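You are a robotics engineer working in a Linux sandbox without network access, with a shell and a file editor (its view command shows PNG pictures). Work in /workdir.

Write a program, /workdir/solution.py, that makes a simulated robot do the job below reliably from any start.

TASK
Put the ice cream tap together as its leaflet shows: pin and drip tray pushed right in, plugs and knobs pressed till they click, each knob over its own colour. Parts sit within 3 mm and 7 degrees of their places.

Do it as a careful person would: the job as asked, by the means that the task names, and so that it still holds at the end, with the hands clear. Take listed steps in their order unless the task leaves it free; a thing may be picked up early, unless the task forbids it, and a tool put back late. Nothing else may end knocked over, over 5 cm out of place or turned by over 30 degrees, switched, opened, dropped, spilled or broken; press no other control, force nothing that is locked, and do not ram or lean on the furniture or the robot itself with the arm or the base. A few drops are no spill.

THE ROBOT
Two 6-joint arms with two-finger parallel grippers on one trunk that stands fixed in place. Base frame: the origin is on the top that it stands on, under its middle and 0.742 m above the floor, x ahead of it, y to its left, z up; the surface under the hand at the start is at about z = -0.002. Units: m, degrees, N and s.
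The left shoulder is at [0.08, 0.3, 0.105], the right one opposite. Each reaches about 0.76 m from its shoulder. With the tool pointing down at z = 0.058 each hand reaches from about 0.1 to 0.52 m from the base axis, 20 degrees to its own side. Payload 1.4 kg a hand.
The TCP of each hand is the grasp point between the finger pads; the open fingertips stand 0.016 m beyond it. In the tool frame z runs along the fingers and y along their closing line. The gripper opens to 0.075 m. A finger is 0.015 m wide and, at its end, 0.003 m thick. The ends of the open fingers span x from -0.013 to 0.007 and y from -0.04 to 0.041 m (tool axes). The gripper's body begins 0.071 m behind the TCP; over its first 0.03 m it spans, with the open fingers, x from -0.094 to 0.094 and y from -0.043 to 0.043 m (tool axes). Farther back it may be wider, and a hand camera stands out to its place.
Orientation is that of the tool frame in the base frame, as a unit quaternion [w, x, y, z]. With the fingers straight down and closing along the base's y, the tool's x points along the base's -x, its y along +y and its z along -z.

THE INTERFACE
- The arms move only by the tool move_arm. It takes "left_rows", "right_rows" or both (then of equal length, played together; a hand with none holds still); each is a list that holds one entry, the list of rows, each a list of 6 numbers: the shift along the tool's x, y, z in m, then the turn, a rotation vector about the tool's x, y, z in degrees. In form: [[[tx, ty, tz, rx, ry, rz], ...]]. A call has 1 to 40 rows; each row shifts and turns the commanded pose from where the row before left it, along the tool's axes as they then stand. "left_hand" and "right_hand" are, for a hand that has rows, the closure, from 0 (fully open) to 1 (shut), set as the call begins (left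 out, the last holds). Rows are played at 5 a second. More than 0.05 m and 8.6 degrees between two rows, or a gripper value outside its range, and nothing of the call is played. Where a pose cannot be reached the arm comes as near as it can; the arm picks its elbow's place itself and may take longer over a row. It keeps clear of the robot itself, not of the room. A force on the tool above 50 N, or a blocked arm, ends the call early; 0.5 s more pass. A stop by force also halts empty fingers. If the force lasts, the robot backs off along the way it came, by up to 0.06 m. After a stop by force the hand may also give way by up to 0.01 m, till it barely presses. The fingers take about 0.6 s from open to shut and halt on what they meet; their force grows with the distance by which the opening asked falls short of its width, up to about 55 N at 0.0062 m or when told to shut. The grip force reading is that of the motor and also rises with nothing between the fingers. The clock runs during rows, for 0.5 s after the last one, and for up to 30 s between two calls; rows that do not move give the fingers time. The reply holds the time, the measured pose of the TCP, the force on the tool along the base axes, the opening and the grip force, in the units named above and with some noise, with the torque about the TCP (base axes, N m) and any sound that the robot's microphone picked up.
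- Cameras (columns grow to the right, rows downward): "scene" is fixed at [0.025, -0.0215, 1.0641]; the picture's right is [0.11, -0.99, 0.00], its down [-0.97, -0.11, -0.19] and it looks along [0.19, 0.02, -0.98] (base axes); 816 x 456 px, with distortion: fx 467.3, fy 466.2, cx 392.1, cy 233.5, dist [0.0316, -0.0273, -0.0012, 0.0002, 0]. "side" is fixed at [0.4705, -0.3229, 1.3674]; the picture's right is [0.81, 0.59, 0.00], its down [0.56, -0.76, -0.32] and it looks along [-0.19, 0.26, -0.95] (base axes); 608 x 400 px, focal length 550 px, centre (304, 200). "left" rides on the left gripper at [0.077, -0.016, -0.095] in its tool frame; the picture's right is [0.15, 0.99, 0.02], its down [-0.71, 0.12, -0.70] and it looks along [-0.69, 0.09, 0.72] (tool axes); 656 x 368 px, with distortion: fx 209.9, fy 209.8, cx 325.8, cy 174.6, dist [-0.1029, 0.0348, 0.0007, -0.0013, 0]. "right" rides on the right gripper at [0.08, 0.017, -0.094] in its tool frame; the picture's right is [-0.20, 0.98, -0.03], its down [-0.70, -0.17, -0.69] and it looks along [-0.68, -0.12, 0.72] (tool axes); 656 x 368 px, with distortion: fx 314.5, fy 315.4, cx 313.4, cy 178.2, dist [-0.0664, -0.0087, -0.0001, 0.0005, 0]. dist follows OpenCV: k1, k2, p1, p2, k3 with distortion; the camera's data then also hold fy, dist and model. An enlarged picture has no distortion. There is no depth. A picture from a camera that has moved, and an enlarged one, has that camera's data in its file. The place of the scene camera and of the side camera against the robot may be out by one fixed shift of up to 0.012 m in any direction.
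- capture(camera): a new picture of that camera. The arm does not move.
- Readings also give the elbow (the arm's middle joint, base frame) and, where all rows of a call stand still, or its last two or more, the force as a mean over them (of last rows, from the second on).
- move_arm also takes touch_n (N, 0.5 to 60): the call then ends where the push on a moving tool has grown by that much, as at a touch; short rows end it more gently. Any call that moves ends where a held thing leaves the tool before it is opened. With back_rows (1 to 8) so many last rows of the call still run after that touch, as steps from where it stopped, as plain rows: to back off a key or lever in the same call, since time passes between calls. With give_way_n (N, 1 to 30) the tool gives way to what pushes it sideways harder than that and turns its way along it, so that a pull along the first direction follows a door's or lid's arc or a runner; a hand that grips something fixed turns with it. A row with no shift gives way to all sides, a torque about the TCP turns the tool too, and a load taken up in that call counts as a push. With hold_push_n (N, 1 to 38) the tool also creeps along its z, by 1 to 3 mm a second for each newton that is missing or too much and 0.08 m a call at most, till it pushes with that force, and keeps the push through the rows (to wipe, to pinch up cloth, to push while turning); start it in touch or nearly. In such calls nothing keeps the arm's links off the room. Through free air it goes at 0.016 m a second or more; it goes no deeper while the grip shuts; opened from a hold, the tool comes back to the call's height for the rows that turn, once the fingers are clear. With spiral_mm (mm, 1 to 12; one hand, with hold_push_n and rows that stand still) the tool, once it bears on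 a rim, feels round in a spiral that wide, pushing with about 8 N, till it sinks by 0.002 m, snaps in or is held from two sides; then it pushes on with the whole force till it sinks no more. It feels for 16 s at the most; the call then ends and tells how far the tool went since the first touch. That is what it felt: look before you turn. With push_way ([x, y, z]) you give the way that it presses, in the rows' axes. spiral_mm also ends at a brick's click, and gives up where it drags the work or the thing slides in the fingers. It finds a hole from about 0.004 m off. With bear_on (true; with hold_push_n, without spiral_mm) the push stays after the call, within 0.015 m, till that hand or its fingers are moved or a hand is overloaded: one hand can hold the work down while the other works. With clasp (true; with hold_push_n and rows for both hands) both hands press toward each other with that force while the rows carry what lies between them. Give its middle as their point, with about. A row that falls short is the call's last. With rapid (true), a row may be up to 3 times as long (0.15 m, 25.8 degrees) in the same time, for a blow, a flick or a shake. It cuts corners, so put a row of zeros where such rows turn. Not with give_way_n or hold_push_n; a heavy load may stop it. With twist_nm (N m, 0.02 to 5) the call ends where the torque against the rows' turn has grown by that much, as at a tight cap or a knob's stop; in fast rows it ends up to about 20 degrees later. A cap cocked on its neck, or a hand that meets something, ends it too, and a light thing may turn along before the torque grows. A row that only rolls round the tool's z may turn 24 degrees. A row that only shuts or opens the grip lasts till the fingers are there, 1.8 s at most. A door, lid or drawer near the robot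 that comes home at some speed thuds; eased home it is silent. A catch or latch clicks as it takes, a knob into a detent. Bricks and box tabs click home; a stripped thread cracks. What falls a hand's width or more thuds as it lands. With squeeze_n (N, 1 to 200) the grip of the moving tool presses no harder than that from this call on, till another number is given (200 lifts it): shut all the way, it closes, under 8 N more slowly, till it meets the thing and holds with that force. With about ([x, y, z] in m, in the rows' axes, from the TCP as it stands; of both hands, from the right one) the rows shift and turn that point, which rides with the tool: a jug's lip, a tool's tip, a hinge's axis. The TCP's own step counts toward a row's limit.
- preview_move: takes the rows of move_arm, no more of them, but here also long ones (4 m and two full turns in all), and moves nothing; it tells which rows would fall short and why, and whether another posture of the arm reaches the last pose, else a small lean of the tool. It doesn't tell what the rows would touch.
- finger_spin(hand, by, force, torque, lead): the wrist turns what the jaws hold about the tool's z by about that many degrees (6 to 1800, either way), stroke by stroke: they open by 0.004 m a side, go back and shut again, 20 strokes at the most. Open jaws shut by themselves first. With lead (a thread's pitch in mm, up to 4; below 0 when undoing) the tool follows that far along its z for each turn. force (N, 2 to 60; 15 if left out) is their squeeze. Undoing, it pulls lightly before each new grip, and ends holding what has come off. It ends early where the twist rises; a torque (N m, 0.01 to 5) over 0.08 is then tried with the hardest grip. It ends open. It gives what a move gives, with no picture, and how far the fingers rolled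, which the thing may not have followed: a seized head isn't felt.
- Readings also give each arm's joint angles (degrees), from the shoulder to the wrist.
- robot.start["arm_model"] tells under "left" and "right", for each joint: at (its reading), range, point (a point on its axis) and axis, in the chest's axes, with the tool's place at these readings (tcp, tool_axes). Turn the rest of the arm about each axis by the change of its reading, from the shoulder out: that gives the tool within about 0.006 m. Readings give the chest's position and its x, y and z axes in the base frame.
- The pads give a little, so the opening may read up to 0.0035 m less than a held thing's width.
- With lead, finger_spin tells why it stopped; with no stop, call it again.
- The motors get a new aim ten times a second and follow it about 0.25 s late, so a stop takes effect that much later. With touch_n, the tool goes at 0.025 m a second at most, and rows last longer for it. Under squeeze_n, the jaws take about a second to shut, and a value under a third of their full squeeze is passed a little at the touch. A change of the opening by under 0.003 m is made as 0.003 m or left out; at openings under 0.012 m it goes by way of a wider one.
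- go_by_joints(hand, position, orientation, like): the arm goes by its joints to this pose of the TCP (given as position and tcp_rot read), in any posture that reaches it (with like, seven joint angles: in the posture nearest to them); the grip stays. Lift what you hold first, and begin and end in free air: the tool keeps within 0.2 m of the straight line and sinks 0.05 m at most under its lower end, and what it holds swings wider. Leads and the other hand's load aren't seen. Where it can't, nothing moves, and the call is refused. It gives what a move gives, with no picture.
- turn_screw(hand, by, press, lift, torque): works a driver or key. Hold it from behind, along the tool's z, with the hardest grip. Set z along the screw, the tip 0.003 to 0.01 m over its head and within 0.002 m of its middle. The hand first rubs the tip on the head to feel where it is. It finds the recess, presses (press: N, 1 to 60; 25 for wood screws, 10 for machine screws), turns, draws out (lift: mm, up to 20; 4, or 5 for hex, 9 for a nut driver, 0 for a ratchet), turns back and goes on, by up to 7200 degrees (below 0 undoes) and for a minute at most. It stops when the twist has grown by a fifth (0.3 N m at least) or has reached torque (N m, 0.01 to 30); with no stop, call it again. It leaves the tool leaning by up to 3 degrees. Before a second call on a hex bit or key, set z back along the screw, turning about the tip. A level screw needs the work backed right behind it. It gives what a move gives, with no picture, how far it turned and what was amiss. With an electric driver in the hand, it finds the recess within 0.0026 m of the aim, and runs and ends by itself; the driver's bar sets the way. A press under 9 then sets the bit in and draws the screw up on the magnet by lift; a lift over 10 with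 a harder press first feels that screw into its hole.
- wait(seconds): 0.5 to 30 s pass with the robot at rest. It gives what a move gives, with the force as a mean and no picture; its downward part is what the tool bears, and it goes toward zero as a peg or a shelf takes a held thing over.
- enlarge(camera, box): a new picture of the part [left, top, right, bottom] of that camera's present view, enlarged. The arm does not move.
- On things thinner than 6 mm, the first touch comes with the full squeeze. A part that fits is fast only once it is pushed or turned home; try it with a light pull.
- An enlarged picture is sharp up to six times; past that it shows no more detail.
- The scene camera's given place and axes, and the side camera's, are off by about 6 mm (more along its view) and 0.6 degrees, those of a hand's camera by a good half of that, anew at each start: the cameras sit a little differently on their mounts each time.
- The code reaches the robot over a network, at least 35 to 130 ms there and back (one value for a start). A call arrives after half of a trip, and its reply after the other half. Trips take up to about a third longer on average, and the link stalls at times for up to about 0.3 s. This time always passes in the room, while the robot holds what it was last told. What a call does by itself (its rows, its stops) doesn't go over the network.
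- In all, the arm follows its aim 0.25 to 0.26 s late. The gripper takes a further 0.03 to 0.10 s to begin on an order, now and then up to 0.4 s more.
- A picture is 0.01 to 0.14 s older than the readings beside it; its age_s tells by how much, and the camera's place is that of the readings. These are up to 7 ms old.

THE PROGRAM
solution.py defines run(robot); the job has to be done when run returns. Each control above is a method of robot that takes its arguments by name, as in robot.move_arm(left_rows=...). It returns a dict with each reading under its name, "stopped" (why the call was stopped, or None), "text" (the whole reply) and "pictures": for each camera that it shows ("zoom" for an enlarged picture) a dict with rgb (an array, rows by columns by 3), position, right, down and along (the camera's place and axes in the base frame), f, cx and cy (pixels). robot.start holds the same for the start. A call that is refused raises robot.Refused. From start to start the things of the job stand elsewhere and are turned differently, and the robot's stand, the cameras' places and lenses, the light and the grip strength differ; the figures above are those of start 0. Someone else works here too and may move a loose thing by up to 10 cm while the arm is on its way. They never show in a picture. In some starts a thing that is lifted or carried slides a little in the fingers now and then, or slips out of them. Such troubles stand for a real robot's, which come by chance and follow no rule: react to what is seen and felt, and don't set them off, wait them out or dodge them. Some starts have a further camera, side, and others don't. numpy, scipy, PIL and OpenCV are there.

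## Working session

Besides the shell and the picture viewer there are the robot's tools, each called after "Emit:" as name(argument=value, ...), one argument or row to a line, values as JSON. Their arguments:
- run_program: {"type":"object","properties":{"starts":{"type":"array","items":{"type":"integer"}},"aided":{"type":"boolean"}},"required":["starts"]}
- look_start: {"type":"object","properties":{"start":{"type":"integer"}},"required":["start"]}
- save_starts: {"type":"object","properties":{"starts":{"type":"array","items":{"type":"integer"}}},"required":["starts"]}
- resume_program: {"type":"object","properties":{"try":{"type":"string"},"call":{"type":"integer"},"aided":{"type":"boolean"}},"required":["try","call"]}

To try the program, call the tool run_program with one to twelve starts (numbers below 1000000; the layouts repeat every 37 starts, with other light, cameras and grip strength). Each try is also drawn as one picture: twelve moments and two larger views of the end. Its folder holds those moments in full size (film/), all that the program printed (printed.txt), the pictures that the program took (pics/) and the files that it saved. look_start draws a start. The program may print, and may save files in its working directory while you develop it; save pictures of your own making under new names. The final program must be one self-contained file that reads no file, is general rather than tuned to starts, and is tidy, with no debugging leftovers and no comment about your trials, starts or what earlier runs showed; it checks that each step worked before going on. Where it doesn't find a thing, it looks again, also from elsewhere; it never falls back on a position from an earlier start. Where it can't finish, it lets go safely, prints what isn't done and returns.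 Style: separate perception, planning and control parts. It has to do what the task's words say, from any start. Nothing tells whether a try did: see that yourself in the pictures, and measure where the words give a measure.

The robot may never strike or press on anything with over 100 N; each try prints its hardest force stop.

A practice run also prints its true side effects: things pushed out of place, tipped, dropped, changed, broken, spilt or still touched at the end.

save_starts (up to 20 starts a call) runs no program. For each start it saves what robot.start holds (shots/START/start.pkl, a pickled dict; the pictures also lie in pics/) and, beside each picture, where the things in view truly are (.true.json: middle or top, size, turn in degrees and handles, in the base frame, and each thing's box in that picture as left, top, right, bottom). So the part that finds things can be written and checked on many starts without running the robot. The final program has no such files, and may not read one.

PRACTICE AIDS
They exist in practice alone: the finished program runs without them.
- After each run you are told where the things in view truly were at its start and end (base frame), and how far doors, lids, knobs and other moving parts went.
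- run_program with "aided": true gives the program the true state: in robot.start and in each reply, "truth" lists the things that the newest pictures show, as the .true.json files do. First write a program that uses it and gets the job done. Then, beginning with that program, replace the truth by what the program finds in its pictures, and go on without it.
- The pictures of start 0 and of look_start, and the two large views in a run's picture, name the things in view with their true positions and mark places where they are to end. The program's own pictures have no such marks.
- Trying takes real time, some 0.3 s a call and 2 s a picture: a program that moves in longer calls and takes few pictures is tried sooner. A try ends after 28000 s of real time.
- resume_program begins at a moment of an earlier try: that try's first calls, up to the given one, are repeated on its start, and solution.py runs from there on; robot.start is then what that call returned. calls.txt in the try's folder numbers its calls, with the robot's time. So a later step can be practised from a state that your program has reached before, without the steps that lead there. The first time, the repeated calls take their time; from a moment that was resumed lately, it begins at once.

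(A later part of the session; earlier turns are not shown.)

```bash
cd /workdir && cat src/h_planning.py
```

```text
from g_world import *

# ======================================================================================
# Planning: free space and ways through it
# ======================================================================================

# Balls (x, y, z, radius) in the tool's frame that cover a finger, with y from its pad, and the hand.
FINGER_BALLS = MM * np.array(
    [(4, 1.4, 13, 3), (-4, 1.4, 13, 3), (-6.5, 1.7, 11, 3), (4, 2, 7, 3), (-11, 2, 6, 3)]
    + [(x, 2.5, 0, 5.5) for x in (2, -6, -14)] + [(x, 4, -10, 5.5) for x in (2, -10, -22)]
    + [(x, 7, -22, 9) for x in (0, -15, -30)] + [(x, 10, -34, 9) for x in (0, -20, -43)]
    + [(x, 13, -47, 14) for x in (-4, -30, -56)] + [(x, 14, -64, 21) for x in (-9, -44, -78)])
HAND_BALLS = MM * np.array(
    [(x, y, -80, 21) for x in (-11, -46, -82) for y in (-32, 0, 32)]
    + [(-44, 0, z, 38) for z in (-120, -150, -185)] + [(-85, y, -104, 21) for y in (-14, 14)]
    + [(15, 0, -122, 21), (48, 0, -117, 21)])
POLE = np.array([(0.024, 0, 0), (-0.27, 0, 0.7)])
CRUISE_HEIGHT, CRUISE_GAP, WIDE_OPEN = 0.10, 20 * MM, 0.075
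PARK = np.array([25, -25, 0, 75, 0, 0]) * DEG


def balls_of(arm, q, width, load=None, as_read=False):
    """Centres and radii of the balls that cover fingers, hand, forearm and load, for postures (n, 6)."""
    errors = arm.errors * (not as_read)
    camera = np.append(apply(arm.bracket, -12 * MM * EZ), 21 * MM)
    finger = FINGER_BALLS + [0, width / 2, 0, 0]
    held = np.zeros((0, 4)) if load is None else np.column_stack([load, np.full(len(load), 3 * MM)])
    hand = np.vstack([finger, finger * [1, -1, 1, 1], HAND_BALLS, camera, held])
    tool, joints, _ = arm.kinematics.chain(q + arm.bend(q, errors))
    links = [joints[:, 4]] + [joints[:, 3] + share * (joints[:, 2] - joints[:, 3]) for share in (0, 0.25, 0.5, 0.75, 1)]
    centres = np.concatenate([apply_each(tool, hand[:, :3]), np.stack(links, 1)], 1)
    return apply(arm.foot(errors), centres), np.append(hand[:, 3], [55 * MM] * 6)


def self_gaps(arm, q, centres, radii):
    """The least gap from these balls to the arm's own upper arm, both arms' feet and the camera pole."""
    base, joints = arm.kinematics.base, arm.kinematics.chain(q)[1]
    upper = distance_to_line(centres[:, :-6], joints[:, 1:2], joints[:, 2:3]) - 0.044 - radii[:-6]
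    beyond_feet = np.abs(np.stack([centres[..., 0], np.abs(centres[..., 1]), centres[..., 2]], -1) - np.abs(base) * [1, 1, 0])
    fixed = np.min([np.linalg.norm(np.maximum(beyond_feet - FOOT, 0), axis=-1) - 0.003,
                    distance_to_line(centres, base * [1, -1, 0], base * [1, -1, 2]) - 0.075,
                    distance_to_line(centres, *POLE) - 0.038], 0)
    return np.minimum(upper.min(1), (fixed - radii).min(1))


def load_of(arm, scale):
    return apply(arm.held.in_hand, arm.held.kind.cover * scale * MM) if arm.held else None


def distance_to_line(points, start, end):
    run = end - start
    share = np.clip(((points - start) * run).sum(-1, keepdims=True) / (run * run).sum(-1, keepdims=True), 0, 1)
    return np.linalg.norm(points - start - share * run, axis=-1)


def joint_path(postures, step=1.5 * DEG):
    """Postures in even, small steps along straight legs in joint space."""
    legs = [np.linspace(a, b, int(norm(b - a) / step) + 2)[1:] for a, b in zip(postures, postures[1:])]
    return np.vstack([postures[:1]] + legs)


class Space:
    """Tells how far an arm is from the things on the table, from itself and from the other arm.
    The gaps err on the safe side; `leeway` takes so much of that back."""

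    FAR = 35 * MM

    def __init__(self, world, without=None, leeway=0.0):
        self.table, self.heights, self.leeway = world.table, world.heights(without), leeway
        if world.overview is None and world.tap_known:
            self.heights = np.maximum(self.heights, self.feared(world))
        cells = np.argwhere(self.heights > 0)
        tops = self.heights[tuple(cells.T)]
        counts = np.maximum((tops - cv2.erode(self.heights, disc(1))[tuple(cells.T)]) / CELL, 1).astype(int)
        depths = np.arange(counts.sum()) - np.repeat(np.cumsum(counts) - counts, counts)
        skin = np.repeat(place_of(cells, self.table) + EZ * tops[:, None], counts, 0) - EZ * CELL * depths[:, None]
        self.tree, self.balls = cKDTree(skin, balanced_tree=False), None

    @staticmethod
    def feared(world):
        """Heights to keep above while there is no map: a leaflet may lean beside the tap or behind it."""
        x, y, _ = apply(inverse(world.calibration.tap), place_of(np.moveaxis(np.indices(MAP_SHAPE), 0, -1), 0)).T
        return np.clip(2.2 * (x - np.where(np.abs(y) < 0.13, 0.09, -0.04)), 0, LEAFLET_HEIGHT).T * (x.T < 0.26)

    def beside(self, arm, postures, load):
        """This space with the other arm in it, in all these postures."""
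        space, (centres, radii) = copy.copy(self), balls_of(arm, np.array(postures), WIDE_OPEN, load)
        upper = arm.kinematics.base + np.linspace(0, 0.8, 5)[:, None] * (centres[:, -1:] - arm.kinematics.base)
        centres, radii = np.concatenate([centres, upper], 1), np.append(radii, radii[-5:])
        space.balls = centres.reshape(-1, 3), np.tile(radii, len(centres))
        return space

    def gaps(self, arm, q, width, load=None, floor=0.0):
        """The least gap for each of the postures (n, 6). Fingertips may come close to the table."""
        centres, radii = balls_of(arm, q, width, load)
        heights = centres[..., 2] - self.table
        gaps = (heights - radii - floor) * np.where((radii < 6 * MM) & (floor == 0), 3, 1)
        gaps[heights < self.heights[cell_of(centres)]] = -0.01
        read = balls_of(arm, q, WIDE_OPEN, as_read=True)
        own = np.minimum(self_gaps(arm, q, centres, radii) + 5 * MM, self_gaps(arm, q, *read)) + self.leeway
        least = np.minimum(gaps.min(1), own).clip(max=self.FAR)
        for radius in np.unique(radii)[::-1]:
            live = least > 0
            near = self.tree.query(centres[live][:, radii == radius], distance_upper_bound=radius + self.FAR, eps=0.05)[0]
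            least[live] = np.minimum(least[live], near.min(1) - radius + min(self.leeway, radius / 2))
        return np.minimum(least, self.from_other_arm(arm, q, load)) if self.balls else least

    def from_other_arm(self, arm, q, load):
        (centres, radii), (others, sizes) = balls_of(arm, q, WIDE_OPEN, load), self.balls
        near = np.min([cKDTree(others[sizes == size]).query(centres, distance_upper_bound=size + 0.11)[0] - size
                       for size in np.unique(sizes)], 0)
        return (near - radii).min(1) - 0.012

    def costs(self, arm, tools, width, load=None):
        """How awkward it is to go through each series of tool poses (poses, ..., 4, 4); inf where impossible."""
        flat = tools.reshape(len(tools), -1, 4, 4)
        costs = np.full(flat.shape[1], np.inf)
        extremes = np.array([(-0.095, 0, -0.05), (0, 0.05, -0.07), (0, -0.05, -0.07), arm.bracket[:3, 3]])
        live = np.flatnonzero((flat[..., 2, :3] @ extremes.T + flat[..., 2, 3:]).min((0, 2)) > self.table)
        q, room = arm.joints_for(flat[:, live], 1)
        room = np.minimum(room, 80 * DEG - np.abs(q[..., 4])).min(0)
        live, q, room = live[room > 2 * DEG], q[:, room > 2 * DEG], room[room > 2 * DEG]
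        if len(live):
            gap = np.full(len(live), np.inf)
            for postures in q:
                gap[gap > 0] = np.minimum(gap[gap > 0], self.gaps(arm, postures[gap > 0], width, load))
            costs[live] = np.where(gap > 0.5 * MM, 5 * np.exp(-gap / 0.004) + np.exp(-gap / 0.012), np.inf)
            costs[live] += 3 * np.exp(-room / (4 * DEG))
        return costs.reshape(tools.shape[1:-2])

    def cruising_gaps(self, arm, q, width, load):
        solved, room = arm.kinematics.solve(arm.kinematics.forward(q))
        sound = (np.abs(solved - q).max(1) < 1e-3) & (room > 0)
        return np.where(sound, self.gaps(arm, q, width, load, CRUISE_HEIGHT - CRUISE_GAP), -1.0)

    def climb(self, arm, q, width, load):
        """Postures straight up from q till the hand is well clear, leaning no more than it must."""
        tool = arm.tool_at(q)
        leans = Rotation.from_rotvec(np.outer(np.arange(0, 70, 2) * DEG, np.cross(level(q[0]), EZ))).as_matrix()
        steps = tool[:3, 3] + EZ * np.arange(0.015, 0.25, 0.015)[:, None, None]
        postures, room = arm.joints_for(pose(leans @ tool[:3, :3], steps))
        path = np.array([q] + [row[free.argmax()] for row, free in zip(postures, room > 2 * DEG) if free.any()])
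        gaps = np.minimum(self.cruising_gaps(arm, path, width, load), CRUISE_GAP + 3 * MM)
        return path[:gaps.argmax() + 1]

    def route(self, arm, start, goal, width, load=None):
        """Postures that lead from start to goal: up, across and down. None where there is no way."""
        up, down = (self.climb(arm, q, width, load) for q in (start, goal))
        ends, chance = np.array([up[-1], down[-1]]), np.random.default_rng(0)
        needed = min(CRUISE_GAP, self.cruising_gaps(arm, ends, width, load).min() - 3 * MM)
        if needed < 2 * MM:
            return None
        vias = ends[0] + chance.random((150, 1)).round(1) * (ends[1] - ends[0])
        vias += chance.normal([0, -12, -14, 0, 0, 0], [14, 12, 14, 18, 18, 30], (150, 6)) * DEG * chance.uniform(0.2, 1.8, (150, 1))
        vias = vias[np.abs(vias[:, 4]) < 75 * DEG]
        nodes = np.vstack([ends, vias[self.cruising_gaps(arm, vias, width, load) > needed + 8 * MM]])
        lengths = np.linalg.norm((nodes[:, None] - nodes) * [1, 1, 1, 0.6, 0.6, 0.4], axis=2) + 0.3
        passed = set()
        for _ in range(150):
            before, legs = dijkstra(lengths, indices=1, return_predecessors=True)[1], [0]
            while legs[-1] not in (1, -9999):
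                legs.append(before[legs[-1]])
            if legs[-1] != 1:
                break
            for a, b in set(zip(legs, legs[1:])) - passed:
                if self.cruising_gaps(arm, joint_path(nodes[[a, b]], 2 * DEG), width, load).min() > needed:
                    passed.add((a, b))
                else:
                    lengths[a, b] = lengths[b, a] = 0
            if passed >= set(zip(legs, legs[1:])):
                return up[1:], np.vstack([nodes[legs[1:]], down[-2:1:-1]]), down[:-1][1::-1]
        return None


# ======================================================================================
# Planning: looks, grasps and pushes
# ======================================================================================


def plan_looks(space, arm, points, blockers, dislike, distances=(0.2, 0.25, 0.32, 0.42)):
    """Postures from which the hand's camera sees these points, the best first. `dislike` rates lines of sight."""
    mount = arm.mount()
    gaze = mount[:3, :3] @ unit([0, -0.28, 1])
    facing, dip, distance, roll = np.meshgrid(np.arange(0, 360, 15) * DEG, np.arange(20, 90, 13) * DEG, distances,
                                              np.arange(-180, 180, 22.5) * DEG, indexing='ij')
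    axes = tool_axes(facing, math.pi / 2 - dip) @ rot_about(2, roll) @ rot_between(gaze, EZ)
    axes, distance = axes.reshape(-1, roll.shape[-1], 3, 3), distance[..., 0].ravel()
    sights = axes[:, 0] @ gaze
    eyes = points.mean(0) - sights * distance[:, None]
    q, room = arm.joints_for(pose(axes, eyes[:, None] - axes @ mount[:3, 3]), 1)
    costs = np.where((room > 4 * DEG) & (np.abs(q[..., 4]) < 70 * DEG), 0.25 * np.linalg.norm(q - arm.q, axis=-1), np.inf)
    costs += (dislike(sights) + 5 * distance)[:, None]
    rated = []
    for k in np.argsort(costs.min(1))[:np.isfinite(costs.min(1)).sum()]:
        if len(rated) >= 3 and costs[k].min() > sorted(cost for cost, _ in rated)[2]:
            break
        rolls = np.isfinite(costs[k])
        gaps = space.cruising_gaps(arm, q[k, rolls], arm.width, None)
        if gaps.max() > CRUISE_GAP + 3 * MM:
            hidden = first_hit(blockers, eyes[k], points - eyes[k]) < 0.99
            if space.balls:
                hidden |= (distance_to_line(space.balls[0], eyes[k], points[:, None]) < space.balls[1]).any(1)
            totals = np.where(gaps > CRUISE_GAP + 3 * MM, costs[k, rolls] - 20 * gaps, np.inf)
            rated.append((totals.min() + 5 * hidden.mean(), q[k, rolls][totals.argmin()]))
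    return [posture for _, posture in sorted(rated, key=lambda pair: pair[0])[:3]]


def plan_peek(space, arm, hover, points, width):
    """A pose close to the one over a grasp, from which the hand's camera sees these points."""
    lens, mount = arm.lens, arm.mount()
    back, up, lean = (a.ravel() for a in np.meshgrid(np.arange(0, 0.13, 0.02), [0, 0.02, 0.045], np.arange(-30, 11, 10) * DEG))
    turned = hover @ pose(rot_about(1, -lean))
    peeks = shift(np.outer(back, unit(np.cross(EZ, hover[:3, 1]))) + np.outer(up, EZ)) @ turned
    local = apply_each(inverse(peeks @ mount), points)
    flat = local[..., :2] / np.maximum(local[..., 2:], 1e-3)
    unseen = (flat[..., 1] < max(0.06 - lens['cy'] / lens['f'], -0.7)) | (flat[..., 1] > 0.02) | (np.abs(flat[..., 0]) > 0.8)
    halfway = np.array([blend(hover, peek, 0.5) for peek in peeks])
    costs = space.costs(arm, np.array([peeks, halfway]), width) + 4 * unseen.mean(1) + 8 * (back + up) + np.abs(lean)
    return peeks[costs.argmin()] if np.isfinite(costs.min()) else hover


def unlike(sights_so_far, dip=45 * DEG):
    """Dislike of lines of sight that are close to earlier ones, or far from this steepness."""
    def dislike(sights):
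        alike = np.max([np.zeros(len(sights))] + [(sights @ earlier) ** 2 for earlier in sights_so_far], 0)
        return 3 * alike ** 2 + 2 * (np.arcsin(-sights[:, 2]) - dip) ** 2
    return dislike


def grasps_of(kind, scale):
    """Tool poses in a part's frame: (ways to hold it, turns of the part that look the same, 4, 4)."""
    facings = {TRAY: [-90, 90], LEVER: range(0, 360, 15)}.get(kind, [0])
    leans = {TRAY: range(-30, 41, 10), VALVE: range(-100, 101, 10), LEVER: range(-90, 91, 15),
             PIN: range(-130, 131, 10)}.get(kind, range(-180, 180, 10))
    ways = np.array([pose(tool_axes(facing * DEG, lean * DEG), grip * scale * MM)
                     for grip in kind.grips for facing in facings for lean in leans])
    return kind.turns @ (ways @ inverse(PINCH))[:, None]


def backed_off(tools, distance):
    """Tool poses raised out of a grasp without moving along the closing line."""
    closing = tools[..., :3, 1]
    return shift(unit(EZ - closing * closing[..., 2:] - 0.3 * tools[..., :3, 2]) * distance) @ tools


HOVER, ROOMY = 0.04, 10 * MM


def table_costs(space, arm, tools, width):
    """The cost of gripping something on the table in each of these poses, coming with the fingers that wide."""
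    slant = np.abs(tools[..., 2, 1])
    costs = np.full(slant.shape, np.inf)
    upright = tools[slant < 0.3]
    costs[slant < 0.3] = space.costs(arm, np.array([upright, backed_off(upright, HOVER)]), width)
    return costs + 12 * slant ** 2 + 1 + tools[..., 2, 2]


STANDOFF = 15


def seat_costs(world, space, arm, seat, grasps):
    """The cost of taking a part into its seat in each of these grasps."""
    last = world.seat_frame(seat, seat.release) @ grasps
    stages = [world.seat_frame(seat, seat.entry + STANDOFF) @ grasps, last, backed_off(last, 0.02)]
    if seat.entry - seat.release > 30:
        stages.append(world.seat_frame(seat, (seat.entry + seat.release) / 2) @ grasps)
    costs = space.costs(arm, np.array(stages), (seat.kind.width * world.scale + 10) * MM)
    return costs + 0.5 * (1 + last[..., 2, 2]) + 3 * last[..., 2, 1] ** 2


def stopovers(world, space, kind, count=6):
    """Poses in which a part may be put down on roomy, bare places near the arms, with the risk of each."""
    taken = world.covered | (space.heights > 0)
    room = ndimage.distance_transform_edt(~taken) * CELL - min(kind.radius, 30) * MM
    places = place_of(np.moveaxis(np.indices(MAP_SHAPE), 0, -1), world.table)
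    reaches = np.array([np.linalg.norm((places - arm.kinematics.base)[..., :2], axis=2) for arm in world.arms])
    merit = np.minimum(room, 0.06) - 0.15 * np.maximum(reaches.max(0), 0.38)
    merit[(room < 0.01) | (reaches.min(0) < 0.17) | (reaches.min(0) > 0.46)] = -np.inf
    options = []
    while count and np.isfinite(merit.max()):
        spot = places.reshape(-1, 3)[merit.argmax()]
        merit[np.linalg.norm(places - spot, axis=2) < 0.07] = -np.inf
        poses = [(kind.resting(rest, spot, yaw, world.scale), 2.0 * (kind is PLUG and rest == 1))
                 for rest in range(1 if kind is LEVER else len(kind.rests)) for yaw in kind.yaws(rest, 36 * DEG)]
        poses = [option for option in poses if not taken[cell_of(apply(option[0], kind.cover * world.scale * MM))].any()]
        options, count = options + poses, count - bool(poses)
    return options


def plan_put_down(world, arm, frames):
    """The tool's pose that puts the held part into the easiest of these poses on the table, or None."""
    tools = frames[:, None] @ arm.held.kind.turns @ inverse(arm.held.in_hand)
    for lift in (2 * MM, 5 * MM, 10 * MM):
        costs = table_costs(Space(world), arm, shift(lift * EZ) @ tools, arm.width + 2 * ROOMY)
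        if np.isfinite(costs.min()):
            return shift((lift - 2 * MM) * EZ) @ tools.reshape(-1, 4, 4)[costs.argmin()]
    return None


class Transfer:
    """One pick and where it leads: to a seat, or first to one of some poses on the table to be grasped afresh.
    The part is `width` wide in the grasp, and the fingers come with `margin` to spare on each side."""

    def __init__(self, cost, part, seat, arm, grasp, stopover, width, margin=ROOMY):
        self.cost, self.part, self.seat, self.arm, self.grasp, self.stopover = cost, part, seat, arm, grasp, stopover
        self.width, self.margin = width, margin


def plan_rescue(world, part, seat):
    """The first move for a part that lies too tightly for a useful grasp: any grasp that gets it to a roomy place."""
    kind, size = part.kind, world.scale * MM
    families = [(grasps_of(kind, world.scale).reshape(-1, 4, 4), kind.width * size)]
    length = np.ptp(kind.skin[:, 2]) * size
    if abs(part.frame[2, 2]) < 0.5 and kind.fold == ROUND:
        families.append((shift(-EZ * size * (40 if kind is VALVE else 4)) @ families[0][0], kind.width * size))
        if length < 0.05:
            axes = rot_about(2, np.arange(0, 360, 10) * DEG)[:, None] @ rot_about(0, np.array([-90, 90]) * DEG)
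            families.append((pose(axes.reshape(-1, 3, 3), EZ * length / 2) @ inverse(PINCH), length))
    frames = [frame for frame, risk in stopovers(world, Space(world), kind) if not risk]
    for leeway in (0, 4 * MM, 8 * MM, 12 * MM):
        space, options = Space(world, part, leeway), []
        for (grasps, width), arm, lift, margin in itertools.product(families, world.arms, (0, 3 * MM), (5 * MM, ROOMY)):
            tools = shift(lift * EZ) @ part.frame @ grasps
            costs = table_costs(space, arm, tools, width + 2 * margin) + (lift > 0) + (margin < ROOMY)
            options.append(Transfer(costs.min(), part, seat, arm, inverse(part.frame) @ tools[costs.argmin()], frames, width, margin))
        best = min(options, key=lambda option: option.cost)
        if np.isfinite(best.cost):
            return [best]
    return []


def plan_transfers(world, seats, detour):
    """For seats of one kind, the first moves of the best ways to fill them. A stopover costs `detour`."""
    kind, scale, space = seats[0].kind, world.scale, Space(world)
    grasps, parts = grasps_of(kind, scale), world.loose(kind)
    width = kind.width * scale * MM
    picks = np.array([[table_costs(Space(world, part), arm, part.frame @ grasps, width + 2 * ROOMY) for arm in world.arms]
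                      for part in parts])
    onward = np.array([[[seat_costs(world, space, arm, seat, grasps).min(1)] for arm in world.arms] for seat in seats])
    stops = [None]

    def best_transfers():
        totals = picks.min(3)[:, None, :, None] + onward
        transfers = []
        for i, j in zip(*linear_sum_assignment(np.minimum(totals.min((2, 3, 4)), 99))):
            hand, stop, way = np.unravel_index(totals[i, j].argmin(), totals.shape[2:])
            grasp = grasps[way, picks[i, hand, way].argmin()]
            transfers.append(Transfer(totals[i, j].min(), parts[i], seats[j], world.arms[hand], grasp, stops[stop], width))
        return transfers

    options = stopovers(world, space, kind) if max(t.cost for t in best_transfers()) > detour + 2 else []
    if options:
        stops += [[frame] for frame, _ in options]
        tools = np.array(stops[1:])[:, None] @ grasps
        tolls = detour + np.array([risk for _, risk in options])
        there = np.array([table_costs(space, arm, tools, width + 2 * ROOMY).min(2) for arm in world.arms])
        left = tolls + (there + onward).min((1, 3))
        again = (there + left[:, None, :, None]).min(2, keepdims=True)
        left = np.minimum(left, tolls + (there + again).min((1, 3)))
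        onward = np.concatenate([onward, there + left[:, None, :, None]], 2)
    return [transfer for transfer in best_transfers() if np.isfinite(transfer.cost)] or plan_rescue(world, parts[0], seats[0])


FINGERTIPS = MM * corners((-5.9, -2.7, 16), (7, 2.7, 16))[::2]


def plan_push(world, part, point, way, length):
    """The arm, and the pose of its shut fingers at the first touch, for pushing a point along a way."""
    space, best = Space(world, part), (np.inf, None, None)
    tilt, side, roll = (a.ravel() * DEG for a in np.meshgrid(np.arange(0, 66, 5), np.arange(0, 360, 20), np.arange(0, 360, 30)))
    across = np.cross(way, EZ if abs(way[2]) < 0.9 else EX)
    axes = np.column_stack([across, np.cross(way, across), way]) @ rot_about(2, side) @ rot_about(1, tilt) @ rot_about(2, roll)
    tips = FINGERTIPS @ np.swapaxes(axes, 1, 2)
    foremost = np.exp((tips @ way) / MM)
    touch = (tips * foremost[..., None]).sum(1) / foremost.sum(1, keepdims=True)
    tools = pose(axes, point - touch)
    stages = np.array([shift(way * ahead) @ tools for ahead in (length, -0.015)])
    whole = Space(world)
    for arm in world.arms:
        costs = space.costs(arm, stages, 0.0)
        live = np.flatnonzero(np.isfinite(costs))
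        if len(live):
            q = arm.joints_for(tools[live], 1)[0]
            _, joints, hinges = arm.kinematics.chain(q)
            levers = np.cross(hinges[:, 3:], point - joints[:, 3:]) @ way
            totals = costs[live] + (100 if way[2] else 30) * (levers ** 2).sum(1) + 0.1 * np.abs(q[:, 5])
            totals += whole.costs(arm, stages[1:, live], 0.0)
            totals[arm.joints_for(shift(way * (length + 0.03)) @ tools[live], 1)[1] < 0] = np.inf
            best = min(best, (totals.min(), arm, tools[live[totals.argmin()]]), key=lambda option: option[0])
    return best[1:]
```

```bash
cd /workdir && cat src/i_control.py src/g_world.py
```

```text
from h_planning import *

# ======================================================================================
# Control: one arm
# ======================================================================================


class Setback(Exception):
    """A step did not work out; the bench has to be looked over before going on."""


class Driver:
    """Moves one arm. The arm trails the pose that it is told (its aim), so small moves are made by
    shifting the aim by what the readings still lack."""

    STIFFNESS = np.array([80.0, 80, 80, 10, 10, 10])
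    SWIRL = np.vstack([(0.3, 0), (0.65, 0), ring(np.arange(19) * math.pi / 9)[:, :2], (0.5, 0), (0, 0)])

    def __init__(self, robot, world, arm):
        self.robot, self.world, self.arm = robot, world, arm
        self.aim, self.aim_known, self.clicks = arm.read, True, 0
        self.band = np.array([[-0.3, -0.7, -0.4, -0.6, -0.3, -0.3], [0.3, 0.4, 0.6, 0.2, 0.3, 0.3]]) * DEG

    @property
    def aimed(self):
        return self.arm.kinematics.solve(self.aim)[0]

    @property
    def lag(self):
        return self.aimed - self.arm.q

    def send(self, poses, width=None):
        """Plays these poses as rows, and one more that stands still."""
        hand, poses = self.arm.hand, list(poses) + [poses[-1]]
        for first in range(0, len(poses), 40):
            batch = poses[first:first + 40]
            rows = [(twist_between(a, b) / [1, 1, 1, DEG, DEG, DEG]).tolist() for a, b in zip([self.aim] + batch, batch)]
            options = {hand + '_rows': [rows]}
            if width is not None and first == 0:
                options[hand + '_hand'] = float(np.clip(1 - width / WIDE_OPEN, 0, 1))
            self.aim = batch[-1]
            self.call(self.robot.move_arm, **options)

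    def call(self, control, **options):
        try:
            reply = control(**options)
            self.world.note(reply)
            self.clicks += any(sound in str(reply.get('heard')) for sound in ('click', 'snap'))
            self.aim_known &= not any('out of reach' in key for key in reply)
            trouble = reply['stopped']
        except self.robot.Refused as refusal:
            trouble = str(refusal)
        if trouble:
            self.aim, self.aim_known = self.arm.read, False
            raise Setback('the %s arm was stopped: %s' % (self.arm.hand, trouble))

    def renew_aim(self):
        """After a stop, or rows that fell short, the aim is only roughly known. In free air, this sets it afresh."""
        if not self.aim_known:
            x, y, z, w = Rotation.from_matrix(self.aim[:3, :3]).as_quat().tolist()
            self.call(self.robot.go_by_joints, hand=self.arm.hand, position=self.aim[:3, 3].tolist(), orientation=[w, x, y, z])
            self.aim_known = True
            log('renewed', (self.lag / DEG).round(2))  # DEV

    def follow(self, postures, width=None):
        """Goes through these postures, slowly at both ends."""
        kinematics = self.arm.kinematics
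        postures = np.clip(postures, kinematics.low + 0.3 * DEG, kinematics.high - 0.3 * DEG)
        poses = kinematics.forward(joint_path(np.vstack([self.aimed, postures]), 0.5 * DEG))
        steps = np.array([twist_between(a, b) for a, b in zip(poses, poses[1:])])
        rows = np.cumsum(np.maximum(np.linalg.norm(steps[:, :3], axis=1) / 0.042,
                                    np.linalg.norm(steps[:, 3:], axis=1) / (7.3 * DEG)))
        marks = [0.25]
        while marks[-1] < rows[-1]:
            marks.append(marks[-1] + min(1.0, 0.25 + 0.3 * min(marks[-1], rows[-1] - marks[-1])))
        self.send(poses[np.searchsorted(rows, marks, 'right')], width)

    def grip(self, width):
        self.send([self.aim] * 4, width)

    def nudge(self, tool, free=True):
        """Shifts the aim by what the joints lack to this pose of the tool. A joint stays put within a band
        of lags, so the lag skips most of that band where the joint is to turn back. Moves in `free` air
        tell where the band's edges lie."""
        arm, start, lag = self.arm, self.arm.q, self.lag
        goal, room = arm.joints_for(tool)
        if room < -1.5 * DEG:
            raise Setback('the %s arm cannot reach there' % arm.hand)
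        low, high = self.band.mean(0) + np.outer([-1, 1], np.maximum(np.ptp(self.band, axis=0) / 2 - 0.18 * DEG, 0))
        self.follow([goal + np.select([goal > start + 0.06 * DEG, goal < start - 0.06 * DEG],
                                      [np.maximum(lag, high), np.minimum(lag, low)], lag)])
        for side, moved in enumerate((arm.q < start - 0.25 * DEG, arm.q > start + 0.25 * DEG)):
            change = 0.3 * np.clip(self.lag - self.band[side], -DEG, DEG) * (moved & free)
            self.band[side] += change
            self.band[1 - side] += 0.3 * change

    def settle(self, tool, tolerance, point=PINCH[:3, 3], way=np.zeros(3), tries=4):
        """Nudges till a point that rides with the tool is where this pose has it. A miss along `way`
        counts little. Tells the miss."""
        for left in range(tries, -1, -1):
            miss = apply(self.arm.tool, point) - apply(tool, point)
            miss = norm(miss - 0.75 * way * (miss @ way))
            if miss < tolerance or not left:
                return miss
            self.nudge(tool)

    def glide(self, tool, step, free=True):
        """Goes straight to a pose, and corrects the way at each step."""
        start = self.arm.tool
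        count = math.ceil(norm(tool[:3, 3] - start[:3, 3]) / step)
        for k in range(count):
            self.nudge(blend(start, tool, (k + 1) / count), free)

    def feed(self, tool, way, marks, most=10.0, sideways=None):
        """Goes on along a line through a pose, from mark to mark. Where the tool sticks, it feels about along
        the two directions `sideways`, if given. Where going on takes a push of more than `most`, or the tool
        stays far behind, it stops. Tells how far the tool got."""
        force, lag, reached, sway = self.arm.force, (self.aim - self.arm.read)[:3, 3], 0.0, 0.0
        for before, mark in zip([0.0] + list(marks), marks):
            if mark < min(reached, marks[-1]):
                continue
            was, goal = reached, min(mark, reached + max(1.5 * (mark - before), 3 * MM))
            self.nudge(shift(way * goal) @ tool, False)
            stuck = (self.arm.tool - tool)[:3, 3] @ way < min(goal - 2 * MM, was + 1.3 * MM)
            sway = min(max(sway + 3 * MM, 5 * MM), 11 * MM) * stuck
            if stuck and sideways is not None:
                self.send([shift(sway * offset @ sideways) @ self.aim for offset in self.SWIRL])
            reached = (self.arm.tool - tool)[:3, 3] @ way
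            push, behind = (force - self.arm.force) @ way, ((self.aim - self.arm.read)[:3, 3] - lag) @ way
            log('  feed %.1f reached %.1f push %.1f behind %.1f' % (mark / MM, reached / MM, push / 1, behind / MM), 'STIR' * bool(stuck and sideways is not None), (twist_between(shift(way * reached) @ tool, self.arm.tool) / [MM, MM, MM, DEG, DEG, DEG]).round(1))  # DEV
            if push > most or behind > 0.018:
                break
        return reached

    def bear(self, posture, force):
        """Aims beyond a posture by as much as makes the fingertips push with that force."""
        wrench = np.append(force, np.cross(0.016 * self.arm.read[:3, 2], force))
        self.follow([posture + self.arm.kinematics.jacobian(self.arm.q).T @ wrench / self.STIFFNESS])

    def relax(self):
        """Takes the aim back to where the arm is, so that the hand presses on nothing."""
        self.follow([self.arm.q + self.band.mean(0)])

    def look(self, points=None, margin=0.0):
        """A picture of these points and a margin round them, or of the wide field ahead of the fingers."""
        lens = self.arm.lens
        size, centre = np.array(np.shape(lens['rgb'])[1::-1]), np.array([lens['cx'], lens['cy']])
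        if points is None:
            half = min(size[0] / 2, 1.1 * lens['f']) * size / size[0]
            middle = centre - [0, 0.33 * lens['f']]
        else:
            local = apply(inverse(self.arm.tool @ self.arm.mount()), points)
            local = np.vstack([local + side * margin * (EX + EY) for side in (-1, 1)])
            flat = np.clip(local[:, :2] / np.maximum(local[:, 2:], 0.02), -1.2, 1.2)
            square = (flat ** 2).sum(1, keepdims=True)
            pixels = np.clip(centre + lens['f'] * flat * (1 + square * (lens['dist'][0] + square * lens['dist'][1])), 0, size)
            half, middle = np.maximum(np.ptp(pixels, axis=0) / 2, 56), (pixels.min(0) + pixels.max(0)) / 2
        middle = np.clip(middle, half, size - half)
        picture = self.robot.enlarge(camera=self.arm.hand, box=[int(v) for v in (*(middle - half), *(middle + half))])
        return HandView(self.arm, picture['pictures']['zoom'])
from f_table import *

# ======================================================================================
# Perception: all that is known of the bench, and how new pictures change it
# ======================================================================================

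PINCH = shift(10 * MM * EZ)
SEEN = 0.27
FOOT = np.array([0.037, 0.1, 0.056])


class World:
    def __init__(self, start):
        self.arms = [Arm(hand, start) for hand in HANDS]
        self.calibration = Calibration(self.arms)
        self.shapes, self.flavours, self.tap_known = tap_shapes(), None, False
        self.parts, self.overview = [], None
        self.clutter, self.covered = np.zeros(MAP_SHAPE, np.float32), np.ones(MAP_SHAPE, bool)

    @property
    def table(self):
        return self.calibration.state[2]

    @property
    def scale(self):
        return self.calibration.scale

    def other(self, arm):
        return self.arms[arm is self.arms[0]]

    def on_tap(self, points):
        return apply(self.calibration.tap, np.asarray(points, float) * self.scale * MM)

    def way(self, seat):
        return self.calibration.tap[:3, :3] @ seat.way

    def seat_frame(self, seat, short=0.0):
        return self.calibration.tap @ pose(seat.axes, (seat.place - seat.way * short) * self.scale * MM)

    def offset(self, seat, part):
        """How far a part is short of its seat and beside the way in (mm), and by how much it is turned."""
        frame = inverse(self.calibration.tap) @ part.frame
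        home = pose(seat.axes, seat.place)
        miss = apply(frame, seat.lead * self.scale * MM) / (self.scale * MM) - apply(home, seat.lead)
        axis = 2 if part.kind.fold > 2 else 0
        turned = angle_between(frame[:3, axis], home[:3, axis])
        if part.kind.fold == 2:
            flipped = apply(frame, seat.lead * [-1, -1, 1] * self.scale * MM) / (self.scale * MM) - apply(home, seat.lead)
            miss, turned = (miss, turned) if turned < math.pi / 2 else (flipped, math.pi - turned)
        return -miss @ seat.way, norm(np.cross(miss, seat.way)), max(turned, angle_between(frame[:3, 2], home[:3, 2]))

    def loose(self, kind):
        return [part for part in self.parts if part.kind is kind and part.seat is None and part.in_hand is None]

    def tap_node(self, traced=False):
        return Node(self.calibration.tap, shapes=self.shapes, scale=self.scale, traced=traced)

    def part_nodes(self, without=None):
        return [part.node(self.scale) for part in self.parts if part is not without]

    def blockers(self, without=None):
        return [self.tap_node()] + self.part_nodes(without)

    def note(self, reply):
        for arm in self.arms:
            before = arm.q
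            arm.note(reply)
            self.calibration.travelled(arm, norm(arm.q - before))
            if arm.held:
                arm.held.frame = arm.tool @ arm.held.in_hand

    def heights(self, without=None):
        """The height of everything over the table, but for one part and for what the hands hold."""
        heights = self.clutter.copy()
        heights[footprint(ring(np.arange(12) * math.pi / 6) * 0.06)] = 0.03
        heights[footprint(self.on_tap(BASE))] = PLATE * MM * self.tap_known
        nodes = [self.tap_node()] * self.tap_known
        nodes += [part.node(self.scale) for part in self.parts if part is not without and part.in_hand is None]
        for node in nodes:
            centre, radius = ball_around(tuple(node.shapes))
            centre = apply(node.frame, centre * self.scale * MM)
            cells = np.argwhere(footprint(centre + corners((-1, -1, 0), (1, 1, 0)) * radius * self.scale * MM))
            eye = centre * [1, 1, 0] + EZ * (self.table + 20)
            tops = 20 * (1 - first_hit([node], eye, place_of(cells, self.table) - eye))
            np.maximum.at(heights, tuple(cells.T), tops)
        return heights

    # The tap and the arms

    def learn_cameras(self, views):
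        for arm in self.arms:
            own = [view for view in views if view.arm is arm]
            arm.white = colour_cast(own)
            for view in own:
                view.rgb /= arm.white.astype(np.float32)
            self.calibration.set_bracket(arm, find_bracket(arm, own))

    def sight_tap(self, view, play, frame=None, blockers=()):
        """The sighting of the tap in a view, as a list of one or none."""
        view.anchor(play)
        tap = Node(self.calibration.tap if frame is None else frame, shapes=self.shapes, scale=self.scale)
        fit([view], [tap] + list(blockers), min(play, 5 * MM), 0.3 * MM)
        if tap.points > 50: log('  tap', view.arm.hand, round(tap.support, 2), tap.points, (self.calibration.miss(self.calibration.state, view.sighting(tap)) / [MM, MM, MM, DEG, DEG, DEG]).round(1))  # DEV
        return [view.sighting(tap)] * (tap.support > 0.36 and tap.points > 50)

    def absorb(self, sightings, rounds=2):
        """Refines the calibration; the parts in the tap go with the tap."""
        before = self.calibration.tap
        self.calibration.absorb(sightings, rounds)
        self.carry_with_tap(before)

    def carry_with_tap(self, before):
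        for part in self.parts:
            if part.seat:
                part.frame = self.calibration.tap @ inverse(before) @ part.frame

    def match_tap(self, view):
        """The tap's rough pose from its edges in one view, sought around where it stood. It may be None."""
        tap, best = self.calibration.tap, (0.3, None)
        for x, y in itertools.product((-0.07, 0, 0.07), repeat=2):
            middle = self.on_tap((0, 0, TOP - 10)) + [x, y, 0]
            if not view.shows(view.project(middle), 20):
                continue
            matcher = Matcher(view, middle, 0.05, 0.16, 3 * MM)
            for turn in np.arange(-35, 36, 7) * DEG:
                node = Node(shift([x, y, 0]) @ tap @ spin(turn), shapes=self.shapes, scale=self.scale)
                score, move = matcher.best([node], [node])
                if score > best[0]:
                    best = score, shift(view.on_level(view.project(middle + move), middle[2]) - middle) @ node.frame
        return best[1]

    def find_tap(self, views):
        """Finds the tap wherever it stands. Tells whether it was seen."""
        sightings, frame = [], None
        for view in views:
            view.anchor()
            rough = frame if len(sightings) > 1 else self.match_tap(view) if self.overview else None
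            rough = spot_tap(view, self.table, self.scale) if self.overview is None else rough
            found = [] if rough is None else self.sight_tap(view, 20 * MM, rough)
            sightings, frame = sightings + found, rough if found else frame
        if sightings:
            before = self.calibration.tap
            self.calibration.state[[0, 1, 3]] = *frame[:2, 3], heading(frame[:3, 0])
            self.calibration.loosen_tap(0.05)
            self.carry_with_tap(before)
            self.absorb(sightings, 6)
            self.tap_known = True
        return bool(sightings)

    def track_tap(self, views, play=4 * MM, blockers=()):
        """Refines the calibration by those views that show the tap. Tells how many did."""
        blockers = self.part_nodes() + list(blockers)
        sightings = [found for view in views for found in self.sight_tap(view, play, blockers=blockers)]
        if self.overview and sightings and min(map(self.calibration.slip, sightings)) > 2.5 * MM:
            self.calibration.loosen_tap(0.01)
        self.absorb(sightings, 2 + 2 * (len(views) > 2))
        for view in views:
            view.anchor()
        return len(sightings)

    def read_labels(self, views):
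        """The flavours of the three labels from left to right, or None where the views leave it open."""
        likes, blockers = np.zeros((3, 3)), self.blockers()
        spots = np.array([(FRONT - 1, y, TOP - 24.3 + z) for y in range(-20, 21, 4) for z in (-11, -8, 8, 11)])
        for view, (row, y) in itertools.product(views, enumerate(ROWS)):
            points, eye = self.on_tap(spots + EY * y), view.camera.frame[:3, 3]
            pixels = view.project(points)
            shown = view.shows(pixels) & (first_hit(blockers + view.gripper, eye, points - eye) > 1)
            if unit(points[0] - eye) @ self.calibration.tap[:3, 0] > 0.25:
                likes[row] += [np.mean(likeness(sample(view.rgb, pixels), flavour) * shown) for flavour in FLAVOURS]
        rated = sorted((likes[range(3), order].sum(), order) for order in itertools.permutations(range(3)))
        if rated[-1][0] > 1.3 * rated[-2][0] + 0.3:
            self.flavours = [FLAVOURS[k] for k in rated[-1][1]]
            self.shapes = tap_shapes(self.flavours)
        return self.flavours

    # The table

    def take_stock(self, views):
        """Starts afresh with the loose parts that a round of views shows."""
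        self.overview = Overview(views, self.tap_node(), self.table)
        self.parts = [part for part in self.parts if part.seat]
        for kind in STOCK:
            wanted = self.missing(kind)
            if wanted:
                rests = [0] if kind is LEVER else range(len(kind.rests))
                self.parts += find_parts(self.overview, kind, wanted, self.scale, self.explained(3 * MM), rests)[:wanted]
        self.draw_map()

    def missing(self, kind):
        return STOCK[kind] - sum(part.kind is kind for part in self.parts)

    def explained(self, margin):
        mask = footprint(self.on_tap(BASE), margin)
        for arm in self.arms:
            mask |= footprint(arm.kinematics.base + corners(-FOOT, FOOT), margin)
        for part in self.parts:
            mask |= footprint(part.skin(self.scale), margin)
        return mask

    def draw_map(self):
        self.clutter, self.covered = self.overview.heights(self.explained(13 * MM))
        for arm in self.arms:
            foot = footprint(arm.kinematics.base + ring(np.arange(12) * math.pi / 6) * [0.08, 0.14, 0])
            self.clutter[foot] = np.minimum(self.clutter[foot], 0.02)

    def recognise(self, kind, views, place, radius, expected=None):
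        """The part of this kind that close views show near a place on the table, or None."""
        blockers = self.blockers(expected)
        part = match_part(kind, views, np.array([*place[:2], self.table]), radius, self.scale, blockers,
                          range(len(kind.rests)))
        if expected:
            same = refine_part(expected, views, self.scale, blockers, 5 * MM)
            part = same if same.support > part.support - 0.02 else part
        log('recognise', kind.name, round(part.support, 2), part.rest, part.middle(self.scale), expected and (round(same.support, 2), (twist_between(expected.frame, part.frame) / [MM, MM, MM, DEG, DEG, DEG]).round(1)))  # DEV
        show('rec', views, [part.node(self.scale, [])] + blockers)  # DEV
        return part if part.support > 0.4 else None

    # Parts in a hand and in the tap

    def watch_held(self, views, slack):
        """Refines how the part lies in the hand that took the first view. `slack` (1 at most) is how
        unsure that is. Tells how well the views bear it out."""
        arm = views[0].arm
        part, best = arm.held, None
        spread = np.array([4 * MM, 0.7 * MM, 4 * MM, 2 * DEG, 8 * DEG, 2 * DEG])
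        own_spread = np.array([0, 0, 0, 0, 0, 10 * DEG * (part.kind is LEVER)])
        guesses = [(0, 3 + 4 * slack, slack), (0, 12, 1)] + [(tilt, 8, 1) for tilt in (-15, 15, -35, 35)]
        for count, (tilt, reach, leeway) in enumerate(guesses):
            for view in views:
                view.anchor(0.5 * MM * (len(views) > 1))
            grip = Node(PINCH @ pose(rot_about(1, tilt * DEG)), spread * leeway, parent=views[0].tool)
            held = Node(inverse(PINCH) @ part.in_hand, own_spread * leeway, part.kind.shapes, self.scale, parent=grip)
            held.shaded = True
            scene = [self.tap_node(len(views) > 1)] + self.part_nodes(part) + views[0].gripper
            fit(views, [held] + scene, reach * MM)
            if best is None or held.support > best.support + 0.05:
                best = held
            if count and best.support > 0.45:
                break
        log('held', round(best.support, 2), best.points, (twist_between(inverse(PINCH), inverse(PINCH) @ inverse(arm.tool_at(views[0].q)) @ best.frame @ inverse(part.in_hand)) / [MM, MM, MM, DEG, DEG, DEG]).round(1))  # DEV
        show('held', views, [best] + scene)  # DEV
        if best.support > SEEN:
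            part.in_hand = inverse(arm.tool_at(views[0].q)) @ best.frame
            part.frame = arm.tool @ part.in_hand
        return best.support

    def watch_seated(self, seat, views):
        """Refines where a part sits that was put in its seat. Tells how well the views bear it out."""
        part, best = seat.part, None
        way, short = self.way(seat), self.offset(seat, seat.part)[0]
        spread = np.column_stack([np.diag([1.5 * MM] * 3 + [3 * DEG] * 3), np.r_[way @ part.frame[:3, :3] * 0.01, 0, 0, 0]])
        blockers = self.blockers(part)
        for advance in sorted(np.arange(short, -8, -5), key=abs)[:14]:
            node = Node(shift(way * advance * self.scale * MM) @ part.frame, spread, part.kind.shapes, self.scale)
            fit(views, [node] + blockers, 4 * MM)
            if best is None or node.support > best.support:
                best = node
        if best.support > SEEN:
            part.frame = best.frame
        log('seated', round(best.support, 2), best.points, np.array(self.offset(seat, part)) / [1, 1, DEG])  # DEV
        show('seated', views, [best] + blockers)  # DEV
        return best.support
```

```bash
cd /workdir && cat dev/harness.py dev/lg.sh dev/ed.py dev/m.py
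```

```text
# ---- DEV harness ----
import pickle, os, sys, time, traceback, types, gzip
np.set_printoptions(precision=3, suppress=True, linewidth=220)
H = types.SimpleNamespace(n=0, t=0.0, f=None, t0=time.time(), pics=0, opts=__OPTS__, seats=0)


def log(*a):
    if H.f: print(f'[{H.n} {H.t:.0f}s]', *a, file=H.f, flush=True)
    else: print(*a)


class _P(pickle.Pickler):
    def persistent_id(self, o):
        if isinstance(o, Kind): return ('kind', o.name)
        if isinstance(o, Wrapped): return ('robot', 0)
        if isinstance(o, type) and globals().get(o.__name__) is o and o.__module__ == World.__module__: return ('cls', o.__name__)
        return None
    def reducer_override(self, o):
        if isinstance(o, np.ndarray) and o.dtype == np.float32 and o.ndim == 3 and o.shape[2] == 3 and o.size > 50000:
            return np.asarray, (o.astype(np.float16), 'float32')
        return NotImplemented


class _U(pickle.Unpickler):
    def persistent_load(self, k):
        return {x.name: x for x in STOCK}[k[1]] if k[0] == 'kind' else None if k[0] == 'robot' else globals()[k[1]]


def dump(tag, o):
    if H.f:
        with open(f'dbg/{H.n:04d}_{tag}.pkl', 'wb') as f: _P(f).dump(o)


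def undump(path):
    return _U(open(path, 'rb')).load()


def slim(world):
    w = copy.copy(world)
    if w.overview: w.overview = types.SimpleNamespace(blockers=w.overview.blockers)
    return w


def checkpoint(job):
    o = job.world.overview
    job.world.overview = slim(job.world).overview
    dump('ck', job)
    job.world.overview = o
    log('CHECKPOINT real %.0f cpu %.0f pics %d' % (time.time() - H.t0, time.process_time(), H.pics))
    if H.seats >= H.opts.get('stop', 999): raise SystemExit
    H.seats += 1


def show(tag, views, nodes):
    if not H.f and not H.opts.get('show'): return
    out = []
    for view in views:
        im = np.ascontiguousarray(np.clip(view.rgb[..., ::-1], 0, 255).astype(np.uint8))
        for node in nodes:
            if node.traced:
                t = Trace(view, node, nodes, 1.2 * MM)
                if len(t.points): t.measure(0.4 * MM)
                for p, f in zip(t.pixels, t.fit): cv2.circle(im, tuple(int(x) for x in p * 16), 22, (0, 255, 0) if f > .25 else (0, 0, 255), -1, cv2.LINE_AA, 4)
        out.append(cv2.resize(im, None, fx=480 / im.shape[0], fy=480 / im.shape[0], interpolation=cv2.INTER_AREA)[:480])
    cv2.imwrite(f'dbg/{H.n:04d}_{tag}.jpg' if H.f else H.opts['show'], np.hstack(out))


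def show_map(world):
    h = world.heights()
    im = cv2.applyColorMap(np.clip(h / .28 * 255, 0, 255).astype(np.uint8), cv2.COLORMAP_TURBO)
    im[h < .002] = 225; im[(h < .002) & world.covered] = 170
    cv2.imwrite(f'dbg/{H.n:04d}_map.png' if H.f else 'tmp/m.png', im[60:368, 72:580][::-1, ::-1])


class Wrapped:
    def __init__(self, robot):
        self.robot, self.start, self.Refused = robot, robot.start, robot.Refused
        self.calls = open('dbg/calls.txt', 'w')

    def __getattr__(self, name):
        def call(**k):
            r = getattr(self.robot, name)(**k)
            H.n += 1; H.t = r.get('t', H.t); H.pics += name in ('enlarge', 'capture')
            print(H.n, name, r['text'].replace('\n', ' | '), file=self.calls, flush=True)
            extra = {a: b for a, b in r.items() if not a.startswith(('left_', 'right_', 'chest', 'left joints', 'right joints')) and a not in ('t', 'text', 'pictures') and b}
            if extra: log('!!', name, extra)
            return r
        return call


def _spied(name):
    plain = getattr(World, name)
    def spy(self, *a, **k):
        if H.opts.get('spy', 1): dump(name, (slim(self), a, k))
        return plain(self, *a, **k)
    setattr(World, name, spy)


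for _name in ('recognise', 'watch_held', 'watch_seated'): _spied(_name)
_run = run


def run(robot):
    cv2.setNumThreads(1)
    os.makedirs('dbg', exist_ok=True)
    H.f, H.t0, robot = open('dbg/log.txt', 'w'), time.time(), Wrapped(robot)
    try:
        if H.opts.get('resume') and robot.start['t'] > 1:
            job = undump(H.opts['resume'])
            H.n = int(os.path.basename(H.opts['resume'])[:4])
            for d in job.drivers.values(): d.robot = robot
            job.robot = robot
            for old, new in zip(sum(job.steps, []), sum(leaflet_steps(job.world.flavours), [])):
                old.__dict__.update({k: v for k, v in new.__dict__.items() if k not in old.__dict__ or k not in ('part', 'done', 'clicked')})
            if 'left_position' in robot.start: job.world.note(robot.start)
            try:
                job.assemble(); job.clear_hands()
            except Setback as e:
                log('SETBACK', e); print('Setback:', e)
                if H.opts.get('go', 1): job.work()
        else:
            _run(robot)
    except SystemExit:
        pass
    except Exception:
        log(traceback.format_exc()); print(traceback.format_exc().strip().split("\n")[-1])
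    log('END real %.0f cpu %.0f pics %d' % (time.time() - H.t0, time.process_time(), H.pics))
#!/bin/bash
# lg.sh run start [from] [to]
awk -v a=${3:-0} -v b=${4:-99999} '{n=substr($1,2)+0; if(substr($1,1,1)!="[" || (n>=a && n<=b)) print}' /workdir/runs/$(printf %03d $1)_start$2/dbg/log.txt | grep -v "${SKIP:-  feed\|  tap \|travel\|CHECKP\|\] cal}" | sed 's/  */ /g; s/\[ /[/g; s/array//g; s/np.float64//g' | cut -c1-${W:-170}
def sub(f,a,b,n=1):
    f='/workdir/src/'+f+'.py' if '/' not in f else f;s=open(f).read()
    assert s.count(a)>=1,(f,'missing',a[:70]);assert n==0 or s.count(a)==n,(f,s.count(a),a[:70])
    open(f,'w').write(s.replace(a,b))
def between(f,a,b,new):
    f='/workdir/src/'+f+'.py' if '/' not in f else f;s=open(f).read()
    assert s.count(a)==1,(f,s.count(a),a);i=s.index(a);j=len(s) if b is None else s.index(b,i+1)
    open(f,'w').write(s[:i]+new+s[j:])
import sys,cv2,numpy as np,os
# m.py height maxwidth files
h,W=int(sys.argv[1]),int(sys.argv[2]);rows=[[]];x=0
if os.path.exists('/workdir/tmp/m.png'): os.remove('/workdir/tmp/m.png')
for f in sys.argv[3:]:
    im=cv2.imread(f);s=min(h/im.shape[0],W/im.shape[1]);im=cv2.resize(im,(int(im.shape[1]*s),int(im.shape[0]*s)),interpolation=cv2.INTER_AREA);im=np.pad(im,((0,h-im.shape[0]),(0,0),(0,0)))
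    n=(f.split('start')[1].split('/')[0]+':' if 'start' in f else '')+os.path.basename(f)[:-4]
    cv2.putText(im,n,(3,14),0,0.45,(0,0,0),3);cv2.putText(im,n,(3,14),0,0.45,(0,255,255),1)
    if x+im.shape[1]>W: rows.append([]);x=0
    rows[-1].append(im);x+=im.shape[1]
rows=[np.hstack(r) for r in rows];w=max(r.shape[1] for r in rows)
cv2.imwrite('/workdir/tmp/m.png',np.vstack([np.pad(r,((0,0),(0,w-r.shape[1]),(0,0))) for r in rows]))
```

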